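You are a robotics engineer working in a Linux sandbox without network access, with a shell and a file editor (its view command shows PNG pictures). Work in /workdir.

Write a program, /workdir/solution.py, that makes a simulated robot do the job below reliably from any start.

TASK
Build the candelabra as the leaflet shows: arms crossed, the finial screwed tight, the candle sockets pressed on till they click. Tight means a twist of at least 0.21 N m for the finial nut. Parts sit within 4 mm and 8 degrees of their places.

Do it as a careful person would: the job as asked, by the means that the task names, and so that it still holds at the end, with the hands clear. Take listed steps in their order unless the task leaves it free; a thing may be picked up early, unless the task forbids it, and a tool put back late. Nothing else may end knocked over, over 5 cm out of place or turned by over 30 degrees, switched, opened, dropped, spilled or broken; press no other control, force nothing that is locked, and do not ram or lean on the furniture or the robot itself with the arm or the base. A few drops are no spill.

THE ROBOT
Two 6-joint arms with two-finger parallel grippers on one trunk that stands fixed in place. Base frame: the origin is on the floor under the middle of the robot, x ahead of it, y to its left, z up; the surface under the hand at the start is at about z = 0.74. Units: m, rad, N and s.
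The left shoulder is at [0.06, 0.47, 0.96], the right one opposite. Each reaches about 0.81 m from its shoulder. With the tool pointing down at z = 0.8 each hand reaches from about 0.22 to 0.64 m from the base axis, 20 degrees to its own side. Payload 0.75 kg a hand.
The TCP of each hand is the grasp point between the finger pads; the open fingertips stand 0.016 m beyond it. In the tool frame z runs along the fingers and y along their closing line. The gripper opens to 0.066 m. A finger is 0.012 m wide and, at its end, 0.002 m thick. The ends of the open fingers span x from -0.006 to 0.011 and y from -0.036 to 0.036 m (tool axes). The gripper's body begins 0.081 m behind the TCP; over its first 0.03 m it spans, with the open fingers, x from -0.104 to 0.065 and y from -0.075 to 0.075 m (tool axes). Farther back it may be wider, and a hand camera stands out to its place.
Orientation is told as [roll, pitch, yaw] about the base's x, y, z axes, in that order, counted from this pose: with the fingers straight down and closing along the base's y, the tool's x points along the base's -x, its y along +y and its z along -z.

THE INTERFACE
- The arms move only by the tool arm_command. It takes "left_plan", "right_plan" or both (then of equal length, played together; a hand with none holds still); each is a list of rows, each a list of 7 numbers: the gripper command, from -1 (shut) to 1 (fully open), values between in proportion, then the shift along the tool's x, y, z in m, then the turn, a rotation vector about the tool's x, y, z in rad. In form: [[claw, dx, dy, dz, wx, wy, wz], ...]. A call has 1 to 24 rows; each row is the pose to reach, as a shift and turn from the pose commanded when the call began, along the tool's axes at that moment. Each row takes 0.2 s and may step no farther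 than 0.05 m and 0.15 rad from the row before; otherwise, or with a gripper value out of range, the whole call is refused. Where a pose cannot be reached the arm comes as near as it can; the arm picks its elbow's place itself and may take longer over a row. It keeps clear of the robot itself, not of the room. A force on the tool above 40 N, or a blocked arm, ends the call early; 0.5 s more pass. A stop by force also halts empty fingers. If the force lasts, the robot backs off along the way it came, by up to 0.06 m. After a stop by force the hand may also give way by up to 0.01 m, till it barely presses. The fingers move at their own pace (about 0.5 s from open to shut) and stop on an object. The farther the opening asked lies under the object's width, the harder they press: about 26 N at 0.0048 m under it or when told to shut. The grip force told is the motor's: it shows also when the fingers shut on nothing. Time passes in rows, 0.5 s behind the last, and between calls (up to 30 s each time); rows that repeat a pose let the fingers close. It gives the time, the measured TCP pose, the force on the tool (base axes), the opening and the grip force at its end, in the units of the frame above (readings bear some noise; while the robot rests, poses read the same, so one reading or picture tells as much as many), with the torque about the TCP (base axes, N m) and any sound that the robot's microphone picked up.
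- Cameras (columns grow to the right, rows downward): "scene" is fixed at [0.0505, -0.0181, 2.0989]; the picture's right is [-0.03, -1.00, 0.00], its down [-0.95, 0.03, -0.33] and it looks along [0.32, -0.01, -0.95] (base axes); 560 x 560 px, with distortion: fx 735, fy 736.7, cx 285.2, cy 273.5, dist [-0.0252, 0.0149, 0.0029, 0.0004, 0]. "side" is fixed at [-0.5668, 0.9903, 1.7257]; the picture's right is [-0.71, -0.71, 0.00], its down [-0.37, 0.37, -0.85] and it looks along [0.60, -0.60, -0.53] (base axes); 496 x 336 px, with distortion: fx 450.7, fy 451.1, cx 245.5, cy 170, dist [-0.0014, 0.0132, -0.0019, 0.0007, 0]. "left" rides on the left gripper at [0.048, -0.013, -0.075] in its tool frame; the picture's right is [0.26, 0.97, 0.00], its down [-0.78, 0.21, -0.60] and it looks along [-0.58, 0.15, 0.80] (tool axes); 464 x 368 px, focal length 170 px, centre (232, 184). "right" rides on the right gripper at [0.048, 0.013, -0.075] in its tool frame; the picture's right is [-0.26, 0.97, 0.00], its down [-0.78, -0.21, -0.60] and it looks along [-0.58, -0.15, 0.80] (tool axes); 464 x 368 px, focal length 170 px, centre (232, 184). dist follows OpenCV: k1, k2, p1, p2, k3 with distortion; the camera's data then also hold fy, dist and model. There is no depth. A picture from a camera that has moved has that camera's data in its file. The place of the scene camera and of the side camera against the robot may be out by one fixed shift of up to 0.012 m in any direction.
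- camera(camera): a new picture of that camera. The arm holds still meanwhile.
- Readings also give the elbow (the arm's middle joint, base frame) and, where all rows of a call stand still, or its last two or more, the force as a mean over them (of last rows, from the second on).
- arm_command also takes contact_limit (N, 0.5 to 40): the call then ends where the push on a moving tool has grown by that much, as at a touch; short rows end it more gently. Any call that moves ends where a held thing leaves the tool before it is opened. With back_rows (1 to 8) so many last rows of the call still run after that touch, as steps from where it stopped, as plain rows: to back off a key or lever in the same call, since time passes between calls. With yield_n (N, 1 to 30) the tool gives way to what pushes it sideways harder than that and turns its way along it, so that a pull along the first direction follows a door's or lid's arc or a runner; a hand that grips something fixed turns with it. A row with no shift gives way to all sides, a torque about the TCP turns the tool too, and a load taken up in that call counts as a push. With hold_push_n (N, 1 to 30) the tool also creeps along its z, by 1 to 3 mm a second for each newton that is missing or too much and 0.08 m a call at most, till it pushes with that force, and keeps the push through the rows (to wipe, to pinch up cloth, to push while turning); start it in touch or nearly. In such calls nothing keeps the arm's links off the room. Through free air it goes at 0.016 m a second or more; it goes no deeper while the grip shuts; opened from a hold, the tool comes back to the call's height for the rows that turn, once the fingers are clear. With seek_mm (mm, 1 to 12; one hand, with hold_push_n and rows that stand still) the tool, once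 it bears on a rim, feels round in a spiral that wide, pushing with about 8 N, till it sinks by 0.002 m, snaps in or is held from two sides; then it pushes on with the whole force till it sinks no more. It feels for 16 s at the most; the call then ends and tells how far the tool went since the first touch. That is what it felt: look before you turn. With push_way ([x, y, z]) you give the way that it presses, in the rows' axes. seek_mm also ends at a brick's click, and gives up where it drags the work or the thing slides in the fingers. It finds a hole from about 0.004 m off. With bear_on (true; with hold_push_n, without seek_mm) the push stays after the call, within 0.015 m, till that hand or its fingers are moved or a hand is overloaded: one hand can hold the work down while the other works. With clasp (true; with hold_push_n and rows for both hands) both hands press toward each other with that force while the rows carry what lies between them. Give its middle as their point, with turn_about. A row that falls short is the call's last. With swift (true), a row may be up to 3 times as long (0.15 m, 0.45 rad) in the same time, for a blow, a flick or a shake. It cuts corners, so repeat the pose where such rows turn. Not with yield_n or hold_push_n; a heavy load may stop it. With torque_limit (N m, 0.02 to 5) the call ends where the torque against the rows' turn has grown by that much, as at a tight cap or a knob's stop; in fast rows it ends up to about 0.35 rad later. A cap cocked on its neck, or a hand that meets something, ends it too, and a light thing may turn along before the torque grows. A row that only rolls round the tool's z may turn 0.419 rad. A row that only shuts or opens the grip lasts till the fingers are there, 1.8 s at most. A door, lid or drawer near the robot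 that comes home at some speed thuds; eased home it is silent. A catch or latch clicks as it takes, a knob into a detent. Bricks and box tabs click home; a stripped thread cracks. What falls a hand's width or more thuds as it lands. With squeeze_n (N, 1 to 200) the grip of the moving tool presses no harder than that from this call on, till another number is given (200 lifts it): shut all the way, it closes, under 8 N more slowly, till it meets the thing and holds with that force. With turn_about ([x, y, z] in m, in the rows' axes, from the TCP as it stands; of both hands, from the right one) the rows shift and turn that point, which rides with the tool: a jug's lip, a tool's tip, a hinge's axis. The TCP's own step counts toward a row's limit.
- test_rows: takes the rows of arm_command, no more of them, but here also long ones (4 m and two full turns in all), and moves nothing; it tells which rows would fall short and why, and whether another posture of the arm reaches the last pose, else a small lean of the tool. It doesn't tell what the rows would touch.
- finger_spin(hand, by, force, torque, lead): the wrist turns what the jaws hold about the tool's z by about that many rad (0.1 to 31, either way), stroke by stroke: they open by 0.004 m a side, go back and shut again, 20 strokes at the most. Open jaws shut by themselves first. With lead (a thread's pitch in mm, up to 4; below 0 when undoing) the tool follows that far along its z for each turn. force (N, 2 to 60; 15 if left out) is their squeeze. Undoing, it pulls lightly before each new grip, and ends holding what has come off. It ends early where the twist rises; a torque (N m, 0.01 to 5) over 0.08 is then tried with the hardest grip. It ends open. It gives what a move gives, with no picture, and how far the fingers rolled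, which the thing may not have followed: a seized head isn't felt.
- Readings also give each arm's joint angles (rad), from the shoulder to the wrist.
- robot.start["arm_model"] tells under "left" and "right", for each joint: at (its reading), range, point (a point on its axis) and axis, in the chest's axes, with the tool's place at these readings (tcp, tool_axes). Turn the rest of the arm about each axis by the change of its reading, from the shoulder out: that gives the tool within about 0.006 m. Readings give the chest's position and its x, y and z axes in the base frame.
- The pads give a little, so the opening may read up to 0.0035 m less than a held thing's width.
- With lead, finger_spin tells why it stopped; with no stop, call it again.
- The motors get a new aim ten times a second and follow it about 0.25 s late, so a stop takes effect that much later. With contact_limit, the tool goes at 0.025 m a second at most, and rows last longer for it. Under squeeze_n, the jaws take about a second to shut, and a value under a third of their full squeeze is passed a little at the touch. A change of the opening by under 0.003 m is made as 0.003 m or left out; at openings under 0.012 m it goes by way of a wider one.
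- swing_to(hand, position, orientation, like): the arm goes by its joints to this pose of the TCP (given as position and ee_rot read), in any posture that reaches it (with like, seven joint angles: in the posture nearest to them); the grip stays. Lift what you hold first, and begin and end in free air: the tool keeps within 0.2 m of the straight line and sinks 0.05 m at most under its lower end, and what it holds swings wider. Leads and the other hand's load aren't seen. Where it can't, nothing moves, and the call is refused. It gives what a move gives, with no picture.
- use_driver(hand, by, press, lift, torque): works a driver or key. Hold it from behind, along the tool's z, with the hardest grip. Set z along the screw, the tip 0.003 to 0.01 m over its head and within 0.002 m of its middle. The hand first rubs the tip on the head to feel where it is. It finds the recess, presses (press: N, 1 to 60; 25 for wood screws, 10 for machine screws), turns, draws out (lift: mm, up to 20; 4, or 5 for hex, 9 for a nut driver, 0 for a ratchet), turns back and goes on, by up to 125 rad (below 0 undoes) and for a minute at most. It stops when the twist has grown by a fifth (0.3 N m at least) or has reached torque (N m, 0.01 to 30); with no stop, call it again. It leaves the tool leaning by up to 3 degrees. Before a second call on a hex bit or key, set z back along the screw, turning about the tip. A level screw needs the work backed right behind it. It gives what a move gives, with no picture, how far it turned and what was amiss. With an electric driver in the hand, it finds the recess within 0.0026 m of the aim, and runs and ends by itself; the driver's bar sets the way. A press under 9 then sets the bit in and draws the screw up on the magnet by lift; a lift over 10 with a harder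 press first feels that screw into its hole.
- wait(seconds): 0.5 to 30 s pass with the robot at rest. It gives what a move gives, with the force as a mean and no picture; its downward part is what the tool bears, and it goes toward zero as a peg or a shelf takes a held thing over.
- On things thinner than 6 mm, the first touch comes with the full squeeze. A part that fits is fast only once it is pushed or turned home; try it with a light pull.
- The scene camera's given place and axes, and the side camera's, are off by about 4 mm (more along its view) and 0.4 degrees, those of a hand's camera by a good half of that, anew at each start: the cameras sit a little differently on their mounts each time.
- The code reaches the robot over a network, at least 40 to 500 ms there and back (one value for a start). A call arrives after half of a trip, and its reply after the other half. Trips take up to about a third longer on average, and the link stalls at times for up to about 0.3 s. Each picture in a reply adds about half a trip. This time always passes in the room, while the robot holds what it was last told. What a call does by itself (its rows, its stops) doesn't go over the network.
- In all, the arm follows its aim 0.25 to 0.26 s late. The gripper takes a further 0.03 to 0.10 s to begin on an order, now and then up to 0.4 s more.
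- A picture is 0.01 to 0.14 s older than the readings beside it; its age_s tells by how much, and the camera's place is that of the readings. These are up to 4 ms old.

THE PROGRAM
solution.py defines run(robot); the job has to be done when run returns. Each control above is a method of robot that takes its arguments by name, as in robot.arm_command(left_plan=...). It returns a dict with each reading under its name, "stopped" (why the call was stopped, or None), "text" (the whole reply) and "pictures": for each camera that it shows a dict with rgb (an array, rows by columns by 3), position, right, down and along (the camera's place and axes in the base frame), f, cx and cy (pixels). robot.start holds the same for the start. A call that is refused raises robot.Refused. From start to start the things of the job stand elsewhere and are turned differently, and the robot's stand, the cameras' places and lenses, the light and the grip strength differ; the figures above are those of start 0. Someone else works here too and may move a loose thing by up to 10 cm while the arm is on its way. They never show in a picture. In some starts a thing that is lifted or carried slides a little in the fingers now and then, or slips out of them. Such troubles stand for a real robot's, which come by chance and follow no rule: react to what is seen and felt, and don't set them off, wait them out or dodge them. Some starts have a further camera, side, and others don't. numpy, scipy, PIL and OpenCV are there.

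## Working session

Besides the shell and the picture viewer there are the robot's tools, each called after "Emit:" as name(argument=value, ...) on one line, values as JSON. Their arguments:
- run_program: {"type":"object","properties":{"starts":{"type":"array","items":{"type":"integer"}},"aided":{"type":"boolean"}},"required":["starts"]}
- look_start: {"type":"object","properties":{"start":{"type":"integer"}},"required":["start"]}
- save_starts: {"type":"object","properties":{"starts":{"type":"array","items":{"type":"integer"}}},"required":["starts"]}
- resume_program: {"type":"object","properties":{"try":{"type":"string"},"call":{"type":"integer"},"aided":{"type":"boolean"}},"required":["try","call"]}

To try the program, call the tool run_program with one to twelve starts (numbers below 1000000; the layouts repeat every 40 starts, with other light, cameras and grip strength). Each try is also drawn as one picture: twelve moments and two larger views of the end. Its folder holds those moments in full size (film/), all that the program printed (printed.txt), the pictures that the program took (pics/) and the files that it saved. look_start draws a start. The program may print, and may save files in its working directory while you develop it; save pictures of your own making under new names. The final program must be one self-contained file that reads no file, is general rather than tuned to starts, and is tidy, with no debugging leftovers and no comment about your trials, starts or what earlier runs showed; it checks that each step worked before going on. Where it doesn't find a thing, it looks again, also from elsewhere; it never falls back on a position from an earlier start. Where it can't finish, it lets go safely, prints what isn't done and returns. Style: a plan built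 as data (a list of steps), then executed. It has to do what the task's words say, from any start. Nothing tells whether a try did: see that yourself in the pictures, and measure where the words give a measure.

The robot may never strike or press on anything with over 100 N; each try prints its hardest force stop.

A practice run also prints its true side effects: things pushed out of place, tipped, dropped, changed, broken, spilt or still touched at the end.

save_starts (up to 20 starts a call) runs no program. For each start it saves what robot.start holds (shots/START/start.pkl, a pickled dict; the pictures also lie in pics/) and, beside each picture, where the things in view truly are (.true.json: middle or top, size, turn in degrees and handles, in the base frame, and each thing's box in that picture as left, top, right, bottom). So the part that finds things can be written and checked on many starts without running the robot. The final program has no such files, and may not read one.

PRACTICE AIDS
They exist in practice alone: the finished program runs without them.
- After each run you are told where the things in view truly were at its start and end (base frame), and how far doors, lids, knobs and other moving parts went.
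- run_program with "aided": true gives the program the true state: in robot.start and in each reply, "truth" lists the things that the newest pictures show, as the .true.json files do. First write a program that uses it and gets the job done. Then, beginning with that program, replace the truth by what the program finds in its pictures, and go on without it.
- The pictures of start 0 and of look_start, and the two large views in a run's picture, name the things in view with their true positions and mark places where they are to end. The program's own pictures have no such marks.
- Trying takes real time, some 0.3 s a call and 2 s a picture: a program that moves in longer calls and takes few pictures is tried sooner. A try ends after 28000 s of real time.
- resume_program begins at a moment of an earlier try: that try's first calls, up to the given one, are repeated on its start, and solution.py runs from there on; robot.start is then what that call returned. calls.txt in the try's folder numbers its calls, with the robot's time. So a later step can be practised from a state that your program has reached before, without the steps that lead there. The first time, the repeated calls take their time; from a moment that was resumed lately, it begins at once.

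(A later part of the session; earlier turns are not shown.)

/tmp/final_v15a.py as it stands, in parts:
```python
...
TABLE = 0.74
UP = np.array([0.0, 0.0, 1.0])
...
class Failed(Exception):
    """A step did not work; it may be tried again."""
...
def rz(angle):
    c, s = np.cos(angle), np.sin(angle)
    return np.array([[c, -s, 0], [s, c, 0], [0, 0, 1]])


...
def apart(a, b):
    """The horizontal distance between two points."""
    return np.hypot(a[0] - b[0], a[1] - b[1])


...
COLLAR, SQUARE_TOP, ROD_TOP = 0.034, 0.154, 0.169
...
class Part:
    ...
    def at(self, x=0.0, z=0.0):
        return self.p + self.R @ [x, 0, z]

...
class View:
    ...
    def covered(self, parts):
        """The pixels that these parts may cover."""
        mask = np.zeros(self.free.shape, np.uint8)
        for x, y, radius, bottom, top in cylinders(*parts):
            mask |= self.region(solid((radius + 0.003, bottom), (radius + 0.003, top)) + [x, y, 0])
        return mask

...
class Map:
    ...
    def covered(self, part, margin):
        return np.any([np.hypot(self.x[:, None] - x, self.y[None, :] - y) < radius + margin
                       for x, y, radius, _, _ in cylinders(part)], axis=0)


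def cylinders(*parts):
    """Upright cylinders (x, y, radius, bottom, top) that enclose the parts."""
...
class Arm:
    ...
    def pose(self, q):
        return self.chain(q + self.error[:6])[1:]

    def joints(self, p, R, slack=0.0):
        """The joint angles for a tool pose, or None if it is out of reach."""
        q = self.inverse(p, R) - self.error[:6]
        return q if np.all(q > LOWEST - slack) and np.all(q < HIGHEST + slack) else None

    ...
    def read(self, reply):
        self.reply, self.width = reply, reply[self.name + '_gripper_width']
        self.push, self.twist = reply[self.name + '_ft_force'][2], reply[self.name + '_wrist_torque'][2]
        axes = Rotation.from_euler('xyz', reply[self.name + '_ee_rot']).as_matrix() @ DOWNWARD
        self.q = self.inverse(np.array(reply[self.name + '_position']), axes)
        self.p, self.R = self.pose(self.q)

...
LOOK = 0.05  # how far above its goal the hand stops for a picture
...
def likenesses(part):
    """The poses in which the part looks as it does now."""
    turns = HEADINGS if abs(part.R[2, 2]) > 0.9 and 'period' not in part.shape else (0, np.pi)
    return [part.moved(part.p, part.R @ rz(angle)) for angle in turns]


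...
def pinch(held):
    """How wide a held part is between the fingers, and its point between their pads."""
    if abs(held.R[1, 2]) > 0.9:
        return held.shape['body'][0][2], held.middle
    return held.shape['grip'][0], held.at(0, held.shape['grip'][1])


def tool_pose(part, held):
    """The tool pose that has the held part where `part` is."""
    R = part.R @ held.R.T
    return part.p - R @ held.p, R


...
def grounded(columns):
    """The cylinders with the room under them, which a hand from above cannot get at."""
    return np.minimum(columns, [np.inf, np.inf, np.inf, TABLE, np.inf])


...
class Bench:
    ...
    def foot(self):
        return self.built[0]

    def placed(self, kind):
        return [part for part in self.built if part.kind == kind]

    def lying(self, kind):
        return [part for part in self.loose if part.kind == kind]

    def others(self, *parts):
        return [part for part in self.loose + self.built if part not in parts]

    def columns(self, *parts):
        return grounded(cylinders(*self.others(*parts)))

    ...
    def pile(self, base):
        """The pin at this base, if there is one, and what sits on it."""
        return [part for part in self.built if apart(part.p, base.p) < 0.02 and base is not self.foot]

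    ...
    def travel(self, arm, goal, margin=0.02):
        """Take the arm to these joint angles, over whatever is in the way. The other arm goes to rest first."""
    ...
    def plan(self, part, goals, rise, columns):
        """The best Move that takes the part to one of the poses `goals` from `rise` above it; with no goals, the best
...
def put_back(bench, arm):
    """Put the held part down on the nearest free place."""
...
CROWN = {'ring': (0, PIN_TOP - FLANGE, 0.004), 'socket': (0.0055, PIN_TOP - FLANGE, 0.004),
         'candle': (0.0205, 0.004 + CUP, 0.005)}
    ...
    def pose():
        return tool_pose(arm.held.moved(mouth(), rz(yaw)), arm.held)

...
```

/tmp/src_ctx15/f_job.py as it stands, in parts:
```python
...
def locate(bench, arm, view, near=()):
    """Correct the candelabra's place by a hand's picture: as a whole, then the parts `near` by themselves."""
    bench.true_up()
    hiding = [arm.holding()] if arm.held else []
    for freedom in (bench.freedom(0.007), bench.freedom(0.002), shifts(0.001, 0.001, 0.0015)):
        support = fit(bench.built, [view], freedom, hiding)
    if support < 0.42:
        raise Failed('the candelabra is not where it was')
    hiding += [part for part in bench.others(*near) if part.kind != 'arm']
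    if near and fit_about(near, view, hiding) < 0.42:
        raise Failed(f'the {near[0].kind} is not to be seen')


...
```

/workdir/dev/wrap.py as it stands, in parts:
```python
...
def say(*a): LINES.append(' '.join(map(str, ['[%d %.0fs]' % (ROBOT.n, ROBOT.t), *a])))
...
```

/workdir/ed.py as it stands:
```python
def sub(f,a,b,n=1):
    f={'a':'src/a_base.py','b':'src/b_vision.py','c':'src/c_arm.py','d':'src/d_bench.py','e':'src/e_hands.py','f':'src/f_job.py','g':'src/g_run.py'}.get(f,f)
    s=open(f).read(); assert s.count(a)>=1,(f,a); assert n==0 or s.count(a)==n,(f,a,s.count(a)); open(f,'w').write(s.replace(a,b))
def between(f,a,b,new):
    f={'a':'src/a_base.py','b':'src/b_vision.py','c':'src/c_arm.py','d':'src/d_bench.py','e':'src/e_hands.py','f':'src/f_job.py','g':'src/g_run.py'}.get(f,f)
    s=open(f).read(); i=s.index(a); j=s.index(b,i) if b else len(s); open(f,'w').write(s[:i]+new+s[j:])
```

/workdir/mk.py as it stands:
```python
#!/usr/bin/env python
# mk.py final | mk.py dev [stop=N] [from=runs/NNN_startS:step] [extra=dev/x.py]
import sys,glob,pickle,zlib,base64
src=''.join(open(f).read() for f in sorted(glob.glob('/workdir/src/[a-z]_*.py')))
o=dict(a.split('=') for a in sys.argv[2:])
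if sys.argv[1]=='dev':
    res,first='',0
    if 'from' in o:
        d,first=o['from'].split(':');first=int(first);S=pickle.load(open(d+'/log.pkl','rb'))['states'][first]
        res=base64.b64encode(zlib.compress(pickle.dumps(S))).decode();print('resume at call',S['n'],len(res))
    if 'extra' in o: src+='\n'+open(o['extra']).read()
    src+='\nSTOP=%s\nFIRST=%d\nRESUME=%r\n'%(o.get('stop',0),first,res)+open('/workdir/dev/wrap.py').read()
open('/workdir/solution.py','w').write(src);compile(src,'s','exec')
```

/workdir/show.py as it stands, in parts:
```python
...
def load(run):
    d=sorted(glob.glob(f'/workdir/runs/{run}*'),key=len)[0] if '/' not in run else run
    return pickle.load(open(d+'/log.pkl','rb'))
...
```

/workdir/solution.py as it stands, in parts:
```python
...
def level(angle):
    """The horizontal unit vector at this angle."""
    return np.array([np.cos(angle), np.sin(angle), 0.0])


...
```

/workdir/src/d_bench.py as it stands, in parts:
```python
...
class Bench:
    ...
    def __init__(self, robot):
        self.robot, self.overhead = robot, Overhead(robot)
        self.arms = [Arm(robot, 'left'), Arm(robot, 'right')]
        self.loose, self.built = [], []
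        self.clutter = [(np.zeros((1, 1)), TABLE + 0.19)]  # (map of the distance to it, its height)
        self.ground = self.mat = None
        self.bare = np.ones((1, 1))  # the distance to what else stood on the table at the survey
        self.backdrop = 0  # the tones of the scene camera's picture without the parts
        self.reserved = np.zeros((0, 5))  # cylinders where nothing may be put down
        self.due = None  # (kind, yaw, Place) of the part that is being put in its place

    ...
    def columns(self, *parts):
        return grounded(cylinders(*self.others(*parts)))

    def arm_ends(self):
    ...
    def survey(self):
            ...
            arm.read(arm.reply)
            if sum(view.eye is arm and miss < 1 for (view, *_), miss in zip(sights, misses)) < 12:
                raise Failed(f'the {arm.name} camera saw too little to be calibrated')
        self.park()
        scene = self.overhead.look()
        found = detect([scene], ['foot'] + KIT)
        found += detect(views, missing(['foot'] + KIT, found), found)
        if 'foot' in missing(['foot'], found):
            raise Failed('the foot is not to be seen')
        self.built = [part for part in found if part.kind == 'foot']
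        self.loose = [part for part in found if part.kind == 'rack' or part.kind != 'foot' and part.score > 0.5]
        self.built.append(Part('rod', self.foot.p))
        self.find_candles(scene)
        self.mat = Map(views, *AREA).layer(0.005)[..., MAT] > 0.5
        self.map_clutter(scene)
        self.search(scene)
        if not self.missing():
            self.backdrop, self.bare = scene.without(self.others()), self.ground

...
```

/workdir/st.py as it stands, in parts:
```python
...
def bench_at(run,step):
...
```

```bash
cd /workdir; ls runs/074_start213 runs/074_start213/film | head -30; grep -n -i -E "force|stop|thud" runs/074_start213/calls.txt | head; wc -l runs/074_start213/calls.txt; sed -n '120,135p' runs/074_start213/calls.txt | cut -c1-200; cat dev/wrap.py | head -80
```

```text
runs/074_start213:
calls.txt
film
film.png
pics
printed.txt
solution.py

runs/074_start213/film:
00_0s.png
01_50s.png
02_85s.png
03_159s.png
04_249s.png
05_347s.png
06_529s.png
07_693s.png
08_855s.png
09_1060s.png
10_1238s.png
11_1499s.png
889 runs/074_start213/calls.txt
120 227.1 s arm_command
121 228.7 s arm_command
122 229.6 s swing_to
123 232.1 s arm_command
124 232.4 s camera
125 233.7 s arm_command
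126 234.9 s arm_command
127 236.0 s arm_command
128 237.2 s arm_command
129 238.7 s arm_command
130 240.7 s arm_command
131 242.3 s arm_command
132 242.5 s camera
133 247.7 s arm_command
134 248.6 s swing_to
135 248.9 s camera


# ======== development wrapper
import pickle, os, sys, time, traceback, base64, zlib
np.set_printoptions(precision=4, suppress=True, linewidth=200)
VERBOSE = False
D = dict(views=[], fits=[], calls=[], states={}, notes=[])
NAME = {'foot': 'candelabra foot', 'arm': 'candelabra arm', 'ring': 'drip ring', 'spacer': 'gem spacer', 'finial': 'finial nut',
        'purple bead': 'faceted bead', 'pink bead': 'faceted bead', 'candle': 'taper candle'}
class Spy:
    def __init__(s, robot, n): s.r = robot; s.start = robot.start; s.Refused = robot.Refused; s.n = n; s.t = 0; s.truth = None; s.rgb = None
    def __getattr__(s, name):
        f = getattr(s.r, name)
        def g(**kw):
            s.n += 1
            r = f(**kw); s.t = r.get('time', s.t); s.truth = r.get('truth', s.truth)
            if name == 'camera': s.pic = r['pictures'][kw['camera']]; s.rgb = s.pic['rgb']
            else:
                extra = [l[:260] for l in r['text'].split('\n') if not l.startswith(('left_', 'right_', 'chest', 'time')) and 'joints allow' not in l and l.strip()]
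                if name != 'test_rows' and (r.get('stopped') or 'heard' in r['text'] or 'short' in r['text']): say('  !', name, extra)
            return r
        return g
LINES = []
def say(*a): LINES.append(' '.join(map(str, ['[%d %.0fs]' % (ROBOT.n, ROBOT.t), *a])))
def snap(parts): return [(p.kind, p.p.copy(), p.R.copy()) for p in parts]
def wrap_look(cls):
    old = cls.look
    def look(self):
        v = old(self); v.id = len(D['views'])
        D['views'].append(dict(rgb=ROBOT.rgb, given=getattr(self, 'given', None) and (self.given.c, self.given.R), pic={k: x for k, x in ROBOT.pic.items() if k != 'rgb'}, c=v.c, R=v.R, q=v.q, f=v.f, h=getattr(self, 'name', 'scene'), width=getattr(self, 'width', 0), truth=ROBOT.truth,
                               n=ROBOT.n, by=sys._getframe(1).f_code.co_name, error=self.error.copy()))
        return v
    cls.look = look
wrap_look(Arm); wrap_look(Overhead)
_fit = fit
def fit(parts, views, freedom, others=()):
    by = sys._getframe(1).f_code.co_name; before = snap(parts)
    s = _fit(parts, views, freedom, others)
    if by not in ('detect', 'sightings', 'identify', '<genexpr>', 'agreement', '<listcomp>', 'find_due', 'guesses'):
        D['fits'].append(dict(view=views[0].id, by=by, before=before, after=snap(parts), support=s, others=snap(others)))
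        if by == 'gone' and s > .62: pass
        elif VERBOSE or s < .45 or by != 'locate' or parts[0].kind != 'foot': say('   fit', len(D['fits']) - 1, by, parts[0].kind, 'sup %.2f' % s, 'd', ((parts[0].p - before[0][1]) * 1e3).round(1), np.degrees(turn_of(parts[0].R @ before[0][2].T)).round(1))
    return s
_send = Arm.send
def send(self, aims, **kw):
    try: _send(self, aims, **kw)
    finally: D['calls'].append(dict(n=ROBOT.n, h=self.name, by=sys._getframe(1).f_code.co_name, aim=self.aim.copy(), q=self.q.copy(), F=self.reply[self.name + '_ft_force'], M=self.reply[self.name + '_wrist_torque'], w=self.width, gf=self.reply[self.name + '_gripper_force']))
Arm.send = send
_sink = Arm.sink
def sink(self, offset, z):
    a = self.p + self.R @ offset; r = _sink(self, offset, z)
    say('   sink from', a, 'to', self.p + self.R @ offset, 'want %.4f' % z, 'F', self.reply[self.name + '_ft_force']); return r
Arm.sink = sink
_identify = identify
def identify(views, guess, others):
    s, p = _identify(views, guess, others)
    if views:
        D['fits'].append(dict(view=views[0].id, views=[v.id for v in views], by='identify', before=snap([guess]), after=snap([p]), support=s, others=snap(others)))
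    say('   fit', len(D['fits']) - 1, 'identify', p.kind, len(views), 'views sup %.2f' % s, p.middle, 'tilt %.0f' % np.degrees(np.arccos(p.R[2, 2])), 'yaw %.0f' % np.degrees(bearing(p.R[:, 2]))); return s, p
_scan = Bench.search
def scan(self, *a):
    _scan(self, *a); say('  scan', [(p.kind[:4], *(p.p[:2] * 1e3).round().astype(int).tolist(), round(float(getattr(p, 'score', 0)), 2)) + (() if p.upright else ('lying',)) for p in self.built[:1] + self.loose])
Bench.search = scan
_pull = pull_clear
def pull_clear(bench, part):
    say('  pull', part.kind, part.middle); r = _pull(bench, part); say('  pulled', r); return r
_pick = pick_up
def pick_up(bench, move):
    say('  pick', move.part.kind, move.part.p[:2], move.arm.name, 'cost %.2f lean %.2f' % (move.cost, np.arccos(-tool_pose(move.part.moved(move.part.p, move.axes), move.held)[1][2, 2])), '->', move.goal and move.goal.p)
    _pick(bench, move); a = move.arm
    say('  held', (a.held.p * 1e3).round(1), 'w', a.width, 'gf', a.reply[a.name + '_gripper_force'])
def state(bench):
    return dict(n=ROBOT.n, arms=[(a.error, a.mount, a.aim, a.aim is a.rest, a.opening, a.held and snap([a.held])[0], a.lag) for a in bench.arms], overhead=(bench.overhead.error, bench.overhead.given.c, bench.overhead.given.R),
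                loose=snap(bench.loose), built=snap(bench.built), rest={k: v for k, v in bench.__dict__.items() if k in ('reserved',)}, backdrop=None,
                mat=None if bench.mat is None else np.packbits(bench.mat))
def restore(robot, S):
    class R0: pass
    r0 = R0(); r0.start = dict(robot.start)
    if 'left_position' not in r0.start: r0.start.update(robot.wait(seconds=0.5))
    r0.start['pictures'] = {k: robot.camera(camera=k)['pictures'][k] for k in ('left', 'right', 'scene')}
```

View /workdir/runs/074_start213/film.png

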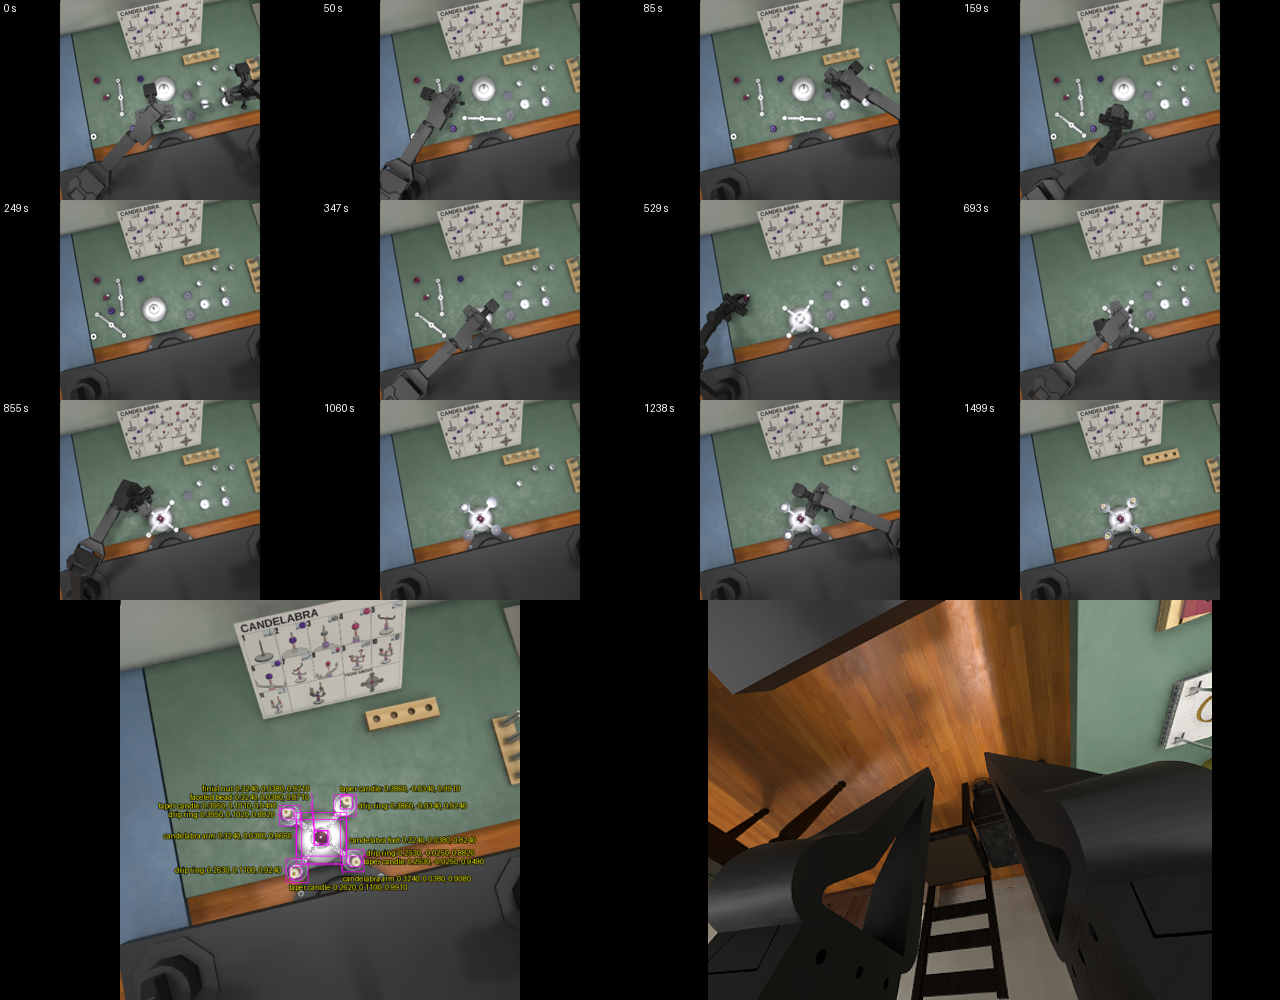

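```bash
cd /workdir && sed -n '135,175p' runs/074_start213/calls.txt | awk '{printf "%s:%s:%s ", $1,$2,substr($4,1,3)}'; echo; ls runs/074_start213/pics | grep png | sed -n '28,50p' | tr '\n' ' '; cat mos.py
```

```text
135:248.9:cam 136:261.4:arm 137:263.2:arm 138:263.4:cam 139:265.4:arm 140:266.6:arm 141:268.3:arm 142:269.5:arm 143:271.9:arm 144:274.6:arm 145:275.8:arm 146:277.6:arm 147:280.4:arm 148:281.6:arm 149:282.7:arm 150:285.7:arm 151:286.6:arm 152:287.8:arm 153:288.9:arm 154:291.2:arm 155:292.1:swi 156:292.3:cam 157:295.5:arm 158:295.8:cam 159:297.0:arm 160:298.3:arm 161:299.5:arm 162:300.6:arm 163:301.9:arm 164:303.7:arm 165:305.5:arm 166:305.7:cam 167:308.7:arm 168:309.6:swi 169:309.9:cam 170:311.1:arm 171:313.2:arm 172:315.4:arm 173:317.4:arm 174:320.1:arm 175:321.3:arm 
081_left.png 085_left.png 094_left.png 097_left.png 121_left.png 123_left.png 136_left.png 138_left.png 150_left.png 159_left.png 162_scene.png 166_left.png 185_left.png 188_left.png 196_left.png 200_left.png 208_left.png 211_left.png 220_left.png 222_left.png 231_left.png 233_left.png 245_left.png import sys,cv2,numpy as np
def mosaic(ims,cols,scale=1,out='v/m.png',labels=None):
    ims=[cv2.resize(i,None,fx=scale,fy=scale,interpolation=cv2.INTER_CUBIC) if scale!=1 else i.copy() for i in ims]
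    h=max(i.shape[0] for i in ims);w=max(i.shape[1] for i in ims)
    rows=(len(ims)+cols-1)//cols
    M=np.zeros((h*rows,w*cols,3),np.uint8)
    for k,i in enumerate(ims):
        if i.ndim==2: i=cv2.cvtColor(i,cv2.COLOR_GRAY2BGR)
        if labels: cv2.putText(i,str(labels[k]),(4,14),0,0.45,(0,255,255),1,cv2.LINE_AA)
        M[k//cols*h:k//cols*h+i.shape[0],k%cols*w:k%cols*w+i.shape[1]]=i
    cv2.imwrite(out,M)
if __name__=='__main__':
    fs=sys.argv[3:]
    mosaic([cv2.imread(f) for f in fs],int(sys.argv[1]),float(sys.argv[2]),labels=[f.split('/')[-1][:-4] for f in fs])
```

```bash
cd /workdir && ./mk.py dev stop=4 && cd runs/074_start213/pics && ls | grep png | sed -n '26,36p' | tr '\n' ' '
```

```text
065_scene.png 069_left.png 081_left.png 085_left.png 094_left.png 097_left.png 121_left.png 123_left.png 136_left.png 138_left.png 150_left.png 
```

Emit:
run_program(starts=[213], aided=true)

```text
start 213: the program ran to its end; ended at 236 s after 126 calls; force stops 0; side effects: none; picture: runs/075_start213/film.png
truly, at the start (base frame, m): candelabra foot middle [0.487, -0.018, 0.824], turned -1.0 degrees; faceted bead middle [0.574, 0.098, 0.754], turned -19.0 degrees; gem spacer middle [0.315, 0.423, 0.746], turned -13.0 degrees; faceted bead middle [0.625, 0.347, 0.754], turned -45.0 degrees; candelabra arm middle [0.325, 0.031, 0.763], turned -105.0 degrees; faceted bead middle [0.307, 0.197, 0.754], turned 146.0 degrees; candelabra arm middle [0.494, 0.232, 0.763], turned -5.0 degrees; drip ring middle [0.309, -0.132, 0.747], turned -85.0 degrees; taper candle middle [0.621, -0.194, 0.8], turned -90.0 degrees; drip ring middle [0.349, -0.226, 0.747], turned -101.0 degrees; taper candle middle [0.621, -0.246, 0.8], turned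 -90.0 degrees; drip ring middle [0.421, -0.143, 0.747], turned -105.0 degrees; taper candle middle [0.621, -0.298, 0.8], turned -90.0 degrees; drip ring middle [0.335, -0.35, 0.747], turned 52.0 degrees; taper candle middle [0.621, -0.35, 0.8], turned -90.0 degrees; finial nut middle [0.515, 0.313, 0.755], turned -57.0 degrees
truly, at the end (base frame, m): candelabra foot middle [0.317, 0.035, 0.824], turned 47.0 degrees; faceted bead middle [0.574, 0.098, 0.754], turned -19.0 degrees; gem spacer middle [0.315, 0.423, 0.746], turned -13.0 degrees; faceted bead middle [0.625, 0.347, 0.754], turned -45.0 degrees; candelabra arm middle [0.4, 0.316, 0.763], turned 40.0 degrees; faceted bead middle [0.317, 0.035, 0.788], turned -156.0 degrees; candelabra arm middle [0.494, 0.232, 0.763], turned -5.0 degrees; drip ring middle [0.309, -0.132, 0.747], turned -85.0 degrees; taper candle middle [0.621, -0.194, 0.8], turned -90.0 degrees; drip ring middle [0.349, -0.226, 0.747], turned -101.0 degrees; taper candle middle [0.621, -0.246, 0.8], turned -90.0 degrees; drip ring middle [0.421, -0.143, 0.747], turned -105.0 degrees; taper candle middle [0.621, -0.298, 0.8], turned -90.0 degrees; drip ring middle [0.335, -0.35, 0.747], turned 52.0 degrees; taper candle middle [0.621, -0.35, 0.8], turned -90.0 degrees; finial nut middle [0.515, 0.313, 0.755], turned -57.0 degrees
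[126 235s] The candelabra is built.
[98 188s] == step 3 thread the first purple bead real 86
end real 103
```

```bash
cd /workdir && P=runs/074_start213/pics; python3 mos.py 4 0.8 $P/121_left.png $P/138_left.png $P/162_scene.png $P/166_left.png $P/185_left.png $P/188_left.png $P/196_left.png $P/200_left.png; for f in 097 121 123 136 138 150 159 166 185 188 196 200 208; do python3 -c "
import json;d=json.load(open('$P/${f}_left.json'));print('$f',[round(x,3) for x in d['position']],[round(x,2) for x in d['along']])"; done; grep -n camera runs/074_start213/calls.txt | sed -n '22,42p' | awk -F: '{printf "%s | ", $2}'
```

```text
097 [0.295, 0.065, 0.948] [0.95, -0.23, -0.2]
121 [0.125, -0.052, 0.946] [0.84, 0.52, -0.19]
123 [0.306, 0.249, 0.887] [0.05, -0.58, -0.82]
136 [0.31, 0.247, 0.89] [0.05, -0.58, -0.81]
138 [0.294, 0.046, 1.048] [0.48, -0.3, -0.83]
150 [0.39, 0.303, 0.89] [0.55, -0.02, -0.84]
159 [0.392, 0.302, 0.891] [0.54, -0.01, -0.84]
166 [0.465, 0.262, 0.95] [-0.26, -0.95, -0.19]
185 [0.402, 0.241, 0.953] [-0.26, -0.95, -0.2]
188 [0.476, 0.333, 0.884] [-0.51, -0.34, -0.79]
196 [0.475, 0.328, 0.885] [-0.51, -0.35, -0.79]
200 [0.316, 0.064, 1.047] [0.15, -0.53, -0.83]
208 [0.318, 0.085, 1.009] [0.14, -0.52, -0.84]
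51 99.5 s camera | 54 121.0 s camera | 64 133.5 s camera | 67 141.5 s camera | 75 150.8 s camera | 77 159.7 s camera | 98 196.1 s camera | 100 202.4 s camera | 111 214.7 s camera | 113 218.2 s camera | 124 232.4 s camera | 132 242.5 s camera | 135 248.9 s camera | 138 263.4 s camera | 156 292.3 s camera | 158 295.8 s camera | 166 305.7 s camera | 169 309.9 s camera | 177 323.5 s camera | 179 328.2 s camera | 188 339.5 s camera | 
```

View /workdir/v/m.png

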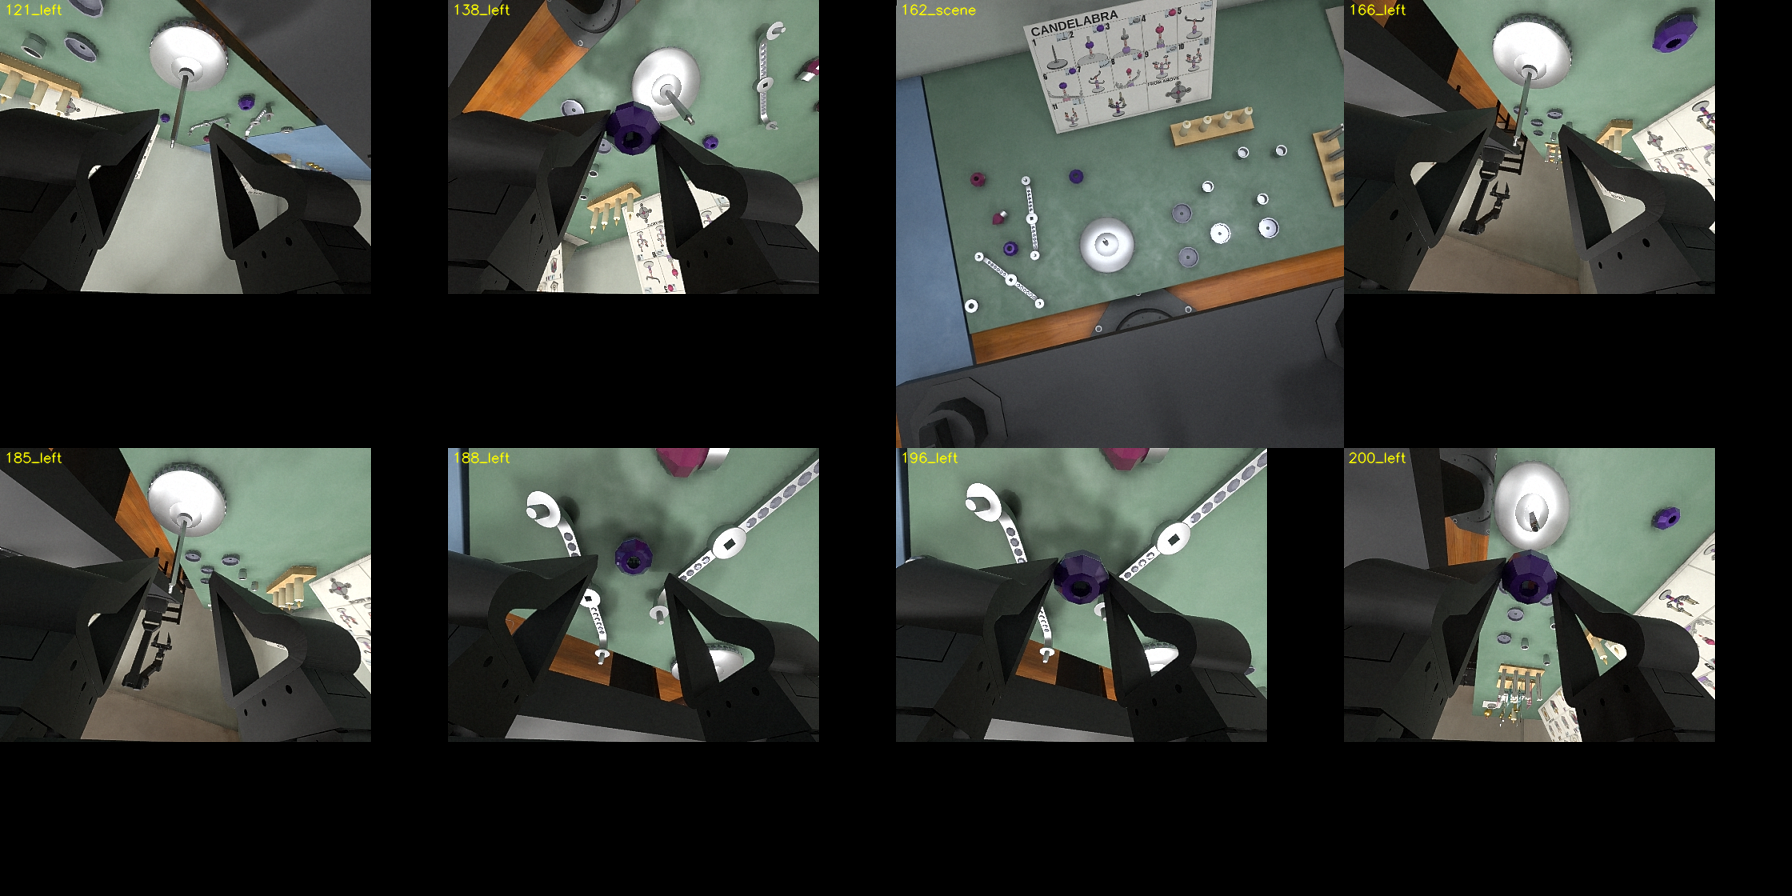

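```bash
cd /workdir && grep -n wait runs/074_start213/calls.txt;  sed -n '169,215p' runs/074_start213/calls.txt | awk '{printf "%s:%s:%s ", $1,$2,substr($4,1,3)}'; echo; P=runs/074_start213/pics; ls $P | grep png | sed -n '44,56p' | tr '\n' ' '; python3 mos.py 4 0.8 $P/200_left.png $P/208_left.png $P/211_left.png $P/220_left.png $P/222_left.png $P/231_left.png $P/233_left.png $P/245_left.png;  for f in 200 208 211 220 222 231 233 245; do python3 -c "
import json;d=json.load(open('$P/${f}_left.json'));print('$f',[round(x,3) for x in d['position']],[round(x,2) for x in d['along']])"; done
```

```text
114:114 219.6 s wait
119:119 226.1 s wait
169:309.9:cam 170:311.1:arm 171:313.2:arm 172:315.4:arm 173:317.4:arm 174:320.1:arm 175:321.3:arm 176:323.3:arm 177:323.5:cam 178:328.0:arm 179:328.2:cam 180:330.1:arm 181:331.2:arm 182:332.4:arm 183:333.6:arm 184:334.5:arm 185:335.9:arm 186:337.5:arm 187:339.3:arm 188:339.5:cam 189:343.1:arm 190:343.3:cam 191:344.5:arm 192:346.6:arm 193:348.8:arm 194:350.8:arm 195:353.5:arm 196:354.7:arm 197:356.6:arm 198:356.9:cam 199:361.5:arm 200:361.8:cam 201:363.1:arm 202:364.2:arm 203:365.4:arm 204:366.6:arm 205:368.0:arm 206:369.0:arm 207:370.1:arm 208:371.2:arm 209:372.3:arm 210:374.0:arm 211:374.2:cam 212:377.6:arm 213:377.8:cam 214:379.0:arm 215:381.1:arm 
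208_left.png 211_left.png 220_left.png 222_left.png 231_left.png 233_left.png 245_left.png 247_left.png 256_left.png 258_left.png 271_left.png 273_left.png 289_left.png 200 [0.316, 0.064, 1.047] [0.15, -0.53, -0.83]
208 [0.318, 0.085, 1.009] [0.14, -0.52, -0.84]
211 [0.362, 0.465, 0.877] [-0.53, -0.5, -0.69]
220 [0.368, 0.465, 0.88] [-0.52, -0.49, -0.7]
222 [0.298, 0.069, 1.034] [0.47, -0.48, -0.74]
231 [0.288, 0.087, 0.998] [0.46, -0.46, -0.76]
233 [0.56, 0.349, 0.87] [0.78, 0.04, -0.62]
245 [0.557, 0.346, 0.864] [0.78, 0.04, -0.63]
```

View /workdir/v/m.png

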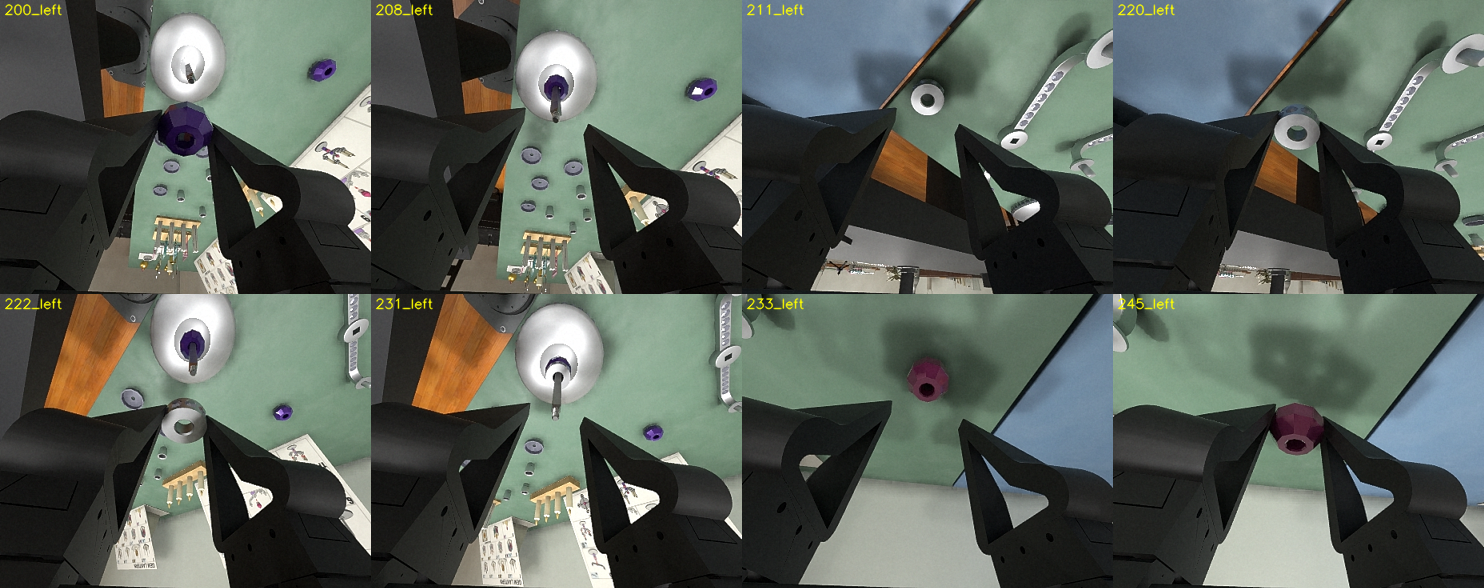

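```bash
cd /workdir && grep -l "candelabra is not where" runs/0[67]*/printed*.txt | tr '\n' ' '; echo; python3 - <<'E'
from ed import *
sub('d','''        self.due = None  # (kind''','''        self.doubt = np.zeros((0, 5))  # cylinders in which the candelabra may be while it is lost from sight
        self.due = None  # (kind''')
sub('d','''        return grounded(cylinders(*self.others(*parts)))
''','''        return grounded(np.vstack([cylinders(*self.others(*parts)), self.doubt]))
''')
sub('d','''            raise Failed('the foot is not to be seen')
        scene.free[scene.covered(self.built) > 0] = 0
''','''            raise Failed('the foot is not to be seen')
        self.doubt = self.doubt[:0]
        scene.free[scene.covered(self.built) > 0] = 0
''')
sub('f','''    if support < 0.42:
        raise Failed('the candelabra is not where it was')
''','''    if support < 0.42:
        bench.doubt = cylinders(*bench.built) + [0, 0, 0.1, 0, 0]
        raise Failed('the candelabra is not where it was')
''')
E
./mk.py dev; cat > t59.py <<'E'
exec(open('st.py').read())
import glob
class Done(Exception): pass
def put_down(bench,arm,goal):
    p,R=tool_pose(goal,arm.held)
    arm.follow=lambda path:None; arm.reset=lambda q:None
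    bench.travel(arm,arm.joints(p+LOOK*UP,R,0.1)); raise Done(round(apart(goal.p,bench.foot.p),3))
for d in sorted(glob.glob('runs/073_*')+glob.glob('runs/072_*')):
    out=[]
    D=load(d)
    for step,kind in ((3,'purple bead'),(6,'arm'),(9,'finial'),(13,'ring'),(25,'candle')):
        if step not in D['states']: continue
        b=bench_at(d,step)
        for a in b.arms: a.aim=a.rest
        if kind in CROWN:
            pin=max((pin for pin in b.placed('pin') if all(p.kind!=kind for p in b.pile(pin))),key=lambda pin:apart(pin.p,b.arms[1].shoulder));at=pin.at(0,CROWN[kind][1])
        else: at=b.foot.at(0,ROD_TOP)
        goals=[Part(kind,at,rz(b.foot.yaw+k*np.pi/2)) for k in range(4)] if kind=='arm' else likenesses(Part(kind,at))
        mv=min((b.plan(p,goals,0.04,b.columns(p)) for p in b.lying(kind) if p.upright),key=lambda m:m.cost,default=None)
        if mv is None:
            mv=b.plan(Part(kind,b.lying(kind)[0].p*[1,1,0]+TABLE*UP),goals,.04,b.columns(*b.lying(kind)));mv=mv._replace(part=b.lying(kind)[0])
        if not mv.arm: out.append('-');continue
        a=mv.arm;a.held=mv.held;b.loose.remove(mv.part);a.width=pinch(a.held)[0];a.opening=0
        b.doubt=cylinders(*b.built)+[0,0,.1,0,0]
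        p,R=tool_pose(mv.goal,a.held);p=p+.04*UP
        top=max([TABLE+.03]+[top for x,y,_,_,top in b.columns() if apart((x,y),p)<.1])
        q=a.joints(p+np.clip(top+.045-p[2],.01,.15)*UP,R,.1)
        a.aim=a.q=q if q is not None else a.joints(p,R,.1);a.p,a.R=a.pose(a.q)
        try: put_back(b,a)
        except Done as e: out.append(e.args[0])
        except Failed as e: out.append(str(e))
    print(d[5:],*out,flush=True)
E
time timeout 560 python3 t59.py
```

```text
runs/061_start17/printed.txt runs/061_start17/printed_full.txt runs/063_start44/printed_full.txt runs/067_start201/printed.txt runs/067_start201/printed_full.txt runs/071_start170/printed.txt runs/071_start170/printed_full.txt runs/073_start189/printed.txt runs/073_start189/printed_full.txt runs/074_start213/printed.txt 
072_start170 0.249 0.221 0.27 0.47 0.365
072_start173 0.299 0.223 0.272 0.311
072_start174 0.225 0.325 0.278 0.396 0.305
072_start175 0.234 0.219 0.261 0.444 0.511
072_start176 0.293 0.22 - 0.305 0.332
072_start177 0.271 0.269 0.284 0.523 0.437
072_start178 0.238 0.295 0.29 0.513 0.425
072_start179 0.251 0.227 0.293 0.416 0.562
072_start180 0.369 0.22 0.268 0.307 0.454
072_start44 0.391 0.431 0.295 0.538 0.52
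073_start173 0.293 0.226 0.297 0.564 0.342
073_start181 0.224 0.265 0.264 0.542 0.521
073_start182 0.353 0.354 0.308 0.582 0.435
073_start183 0.438 0.221 0.262 0.528 0.31
073_start184 0.224 0.223 0.293 0.482 0.309
073_start185 0.227 0.322 0.292 0.477 0.491
073_start186 0.409 0.403 0.284 0.464 0.389
073_start187 0.409 0.22 0.266 0.315 0.509
073_start188 0.382 0.382 0.282 0.538 0.511
073_start189 0.439 0.263 0.286 0.33 0.396
073_start190 0.23 0.22 0.275 0.338 0.358
073_start191 0.363 0.332 0.292 0.549 0.41
real	0m45.169s
user	0m42.660s
sys	0m3.063s
```

```bash
cd /workdir && cat > dev/shift.py <<'E'
_offer = offer
SHIFTED = []
def offer(bench, arm, *a):
    if arm.held.kind in ('purple bead', 'finial', 'socket') and arm.held.kind not in SHIFTED:
        SHIFTED.append(arm.held.kind)
        rng = np.random.default_rng(int(abs(bench.foot.p[0]) * 1e7))
        d = rng.uniform(0.05, 0.09) * level(rng.uniform(1.2, 2.0) * arm.side)
        if arm.held.kind != 'purple bead': d *= 0.4
        say('  SHIFT', d)
        for part in bench.built: part.p = part.p + d
    return _offer(bench, arm, *a)
E
./mk.py dev extra=dev/shift.py stop=17 && tail -5 solution.py | head -3
```

```text
    finally:
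        del print
        open('printed_full.txt', 'w').write('\n'.join(LINES))
```

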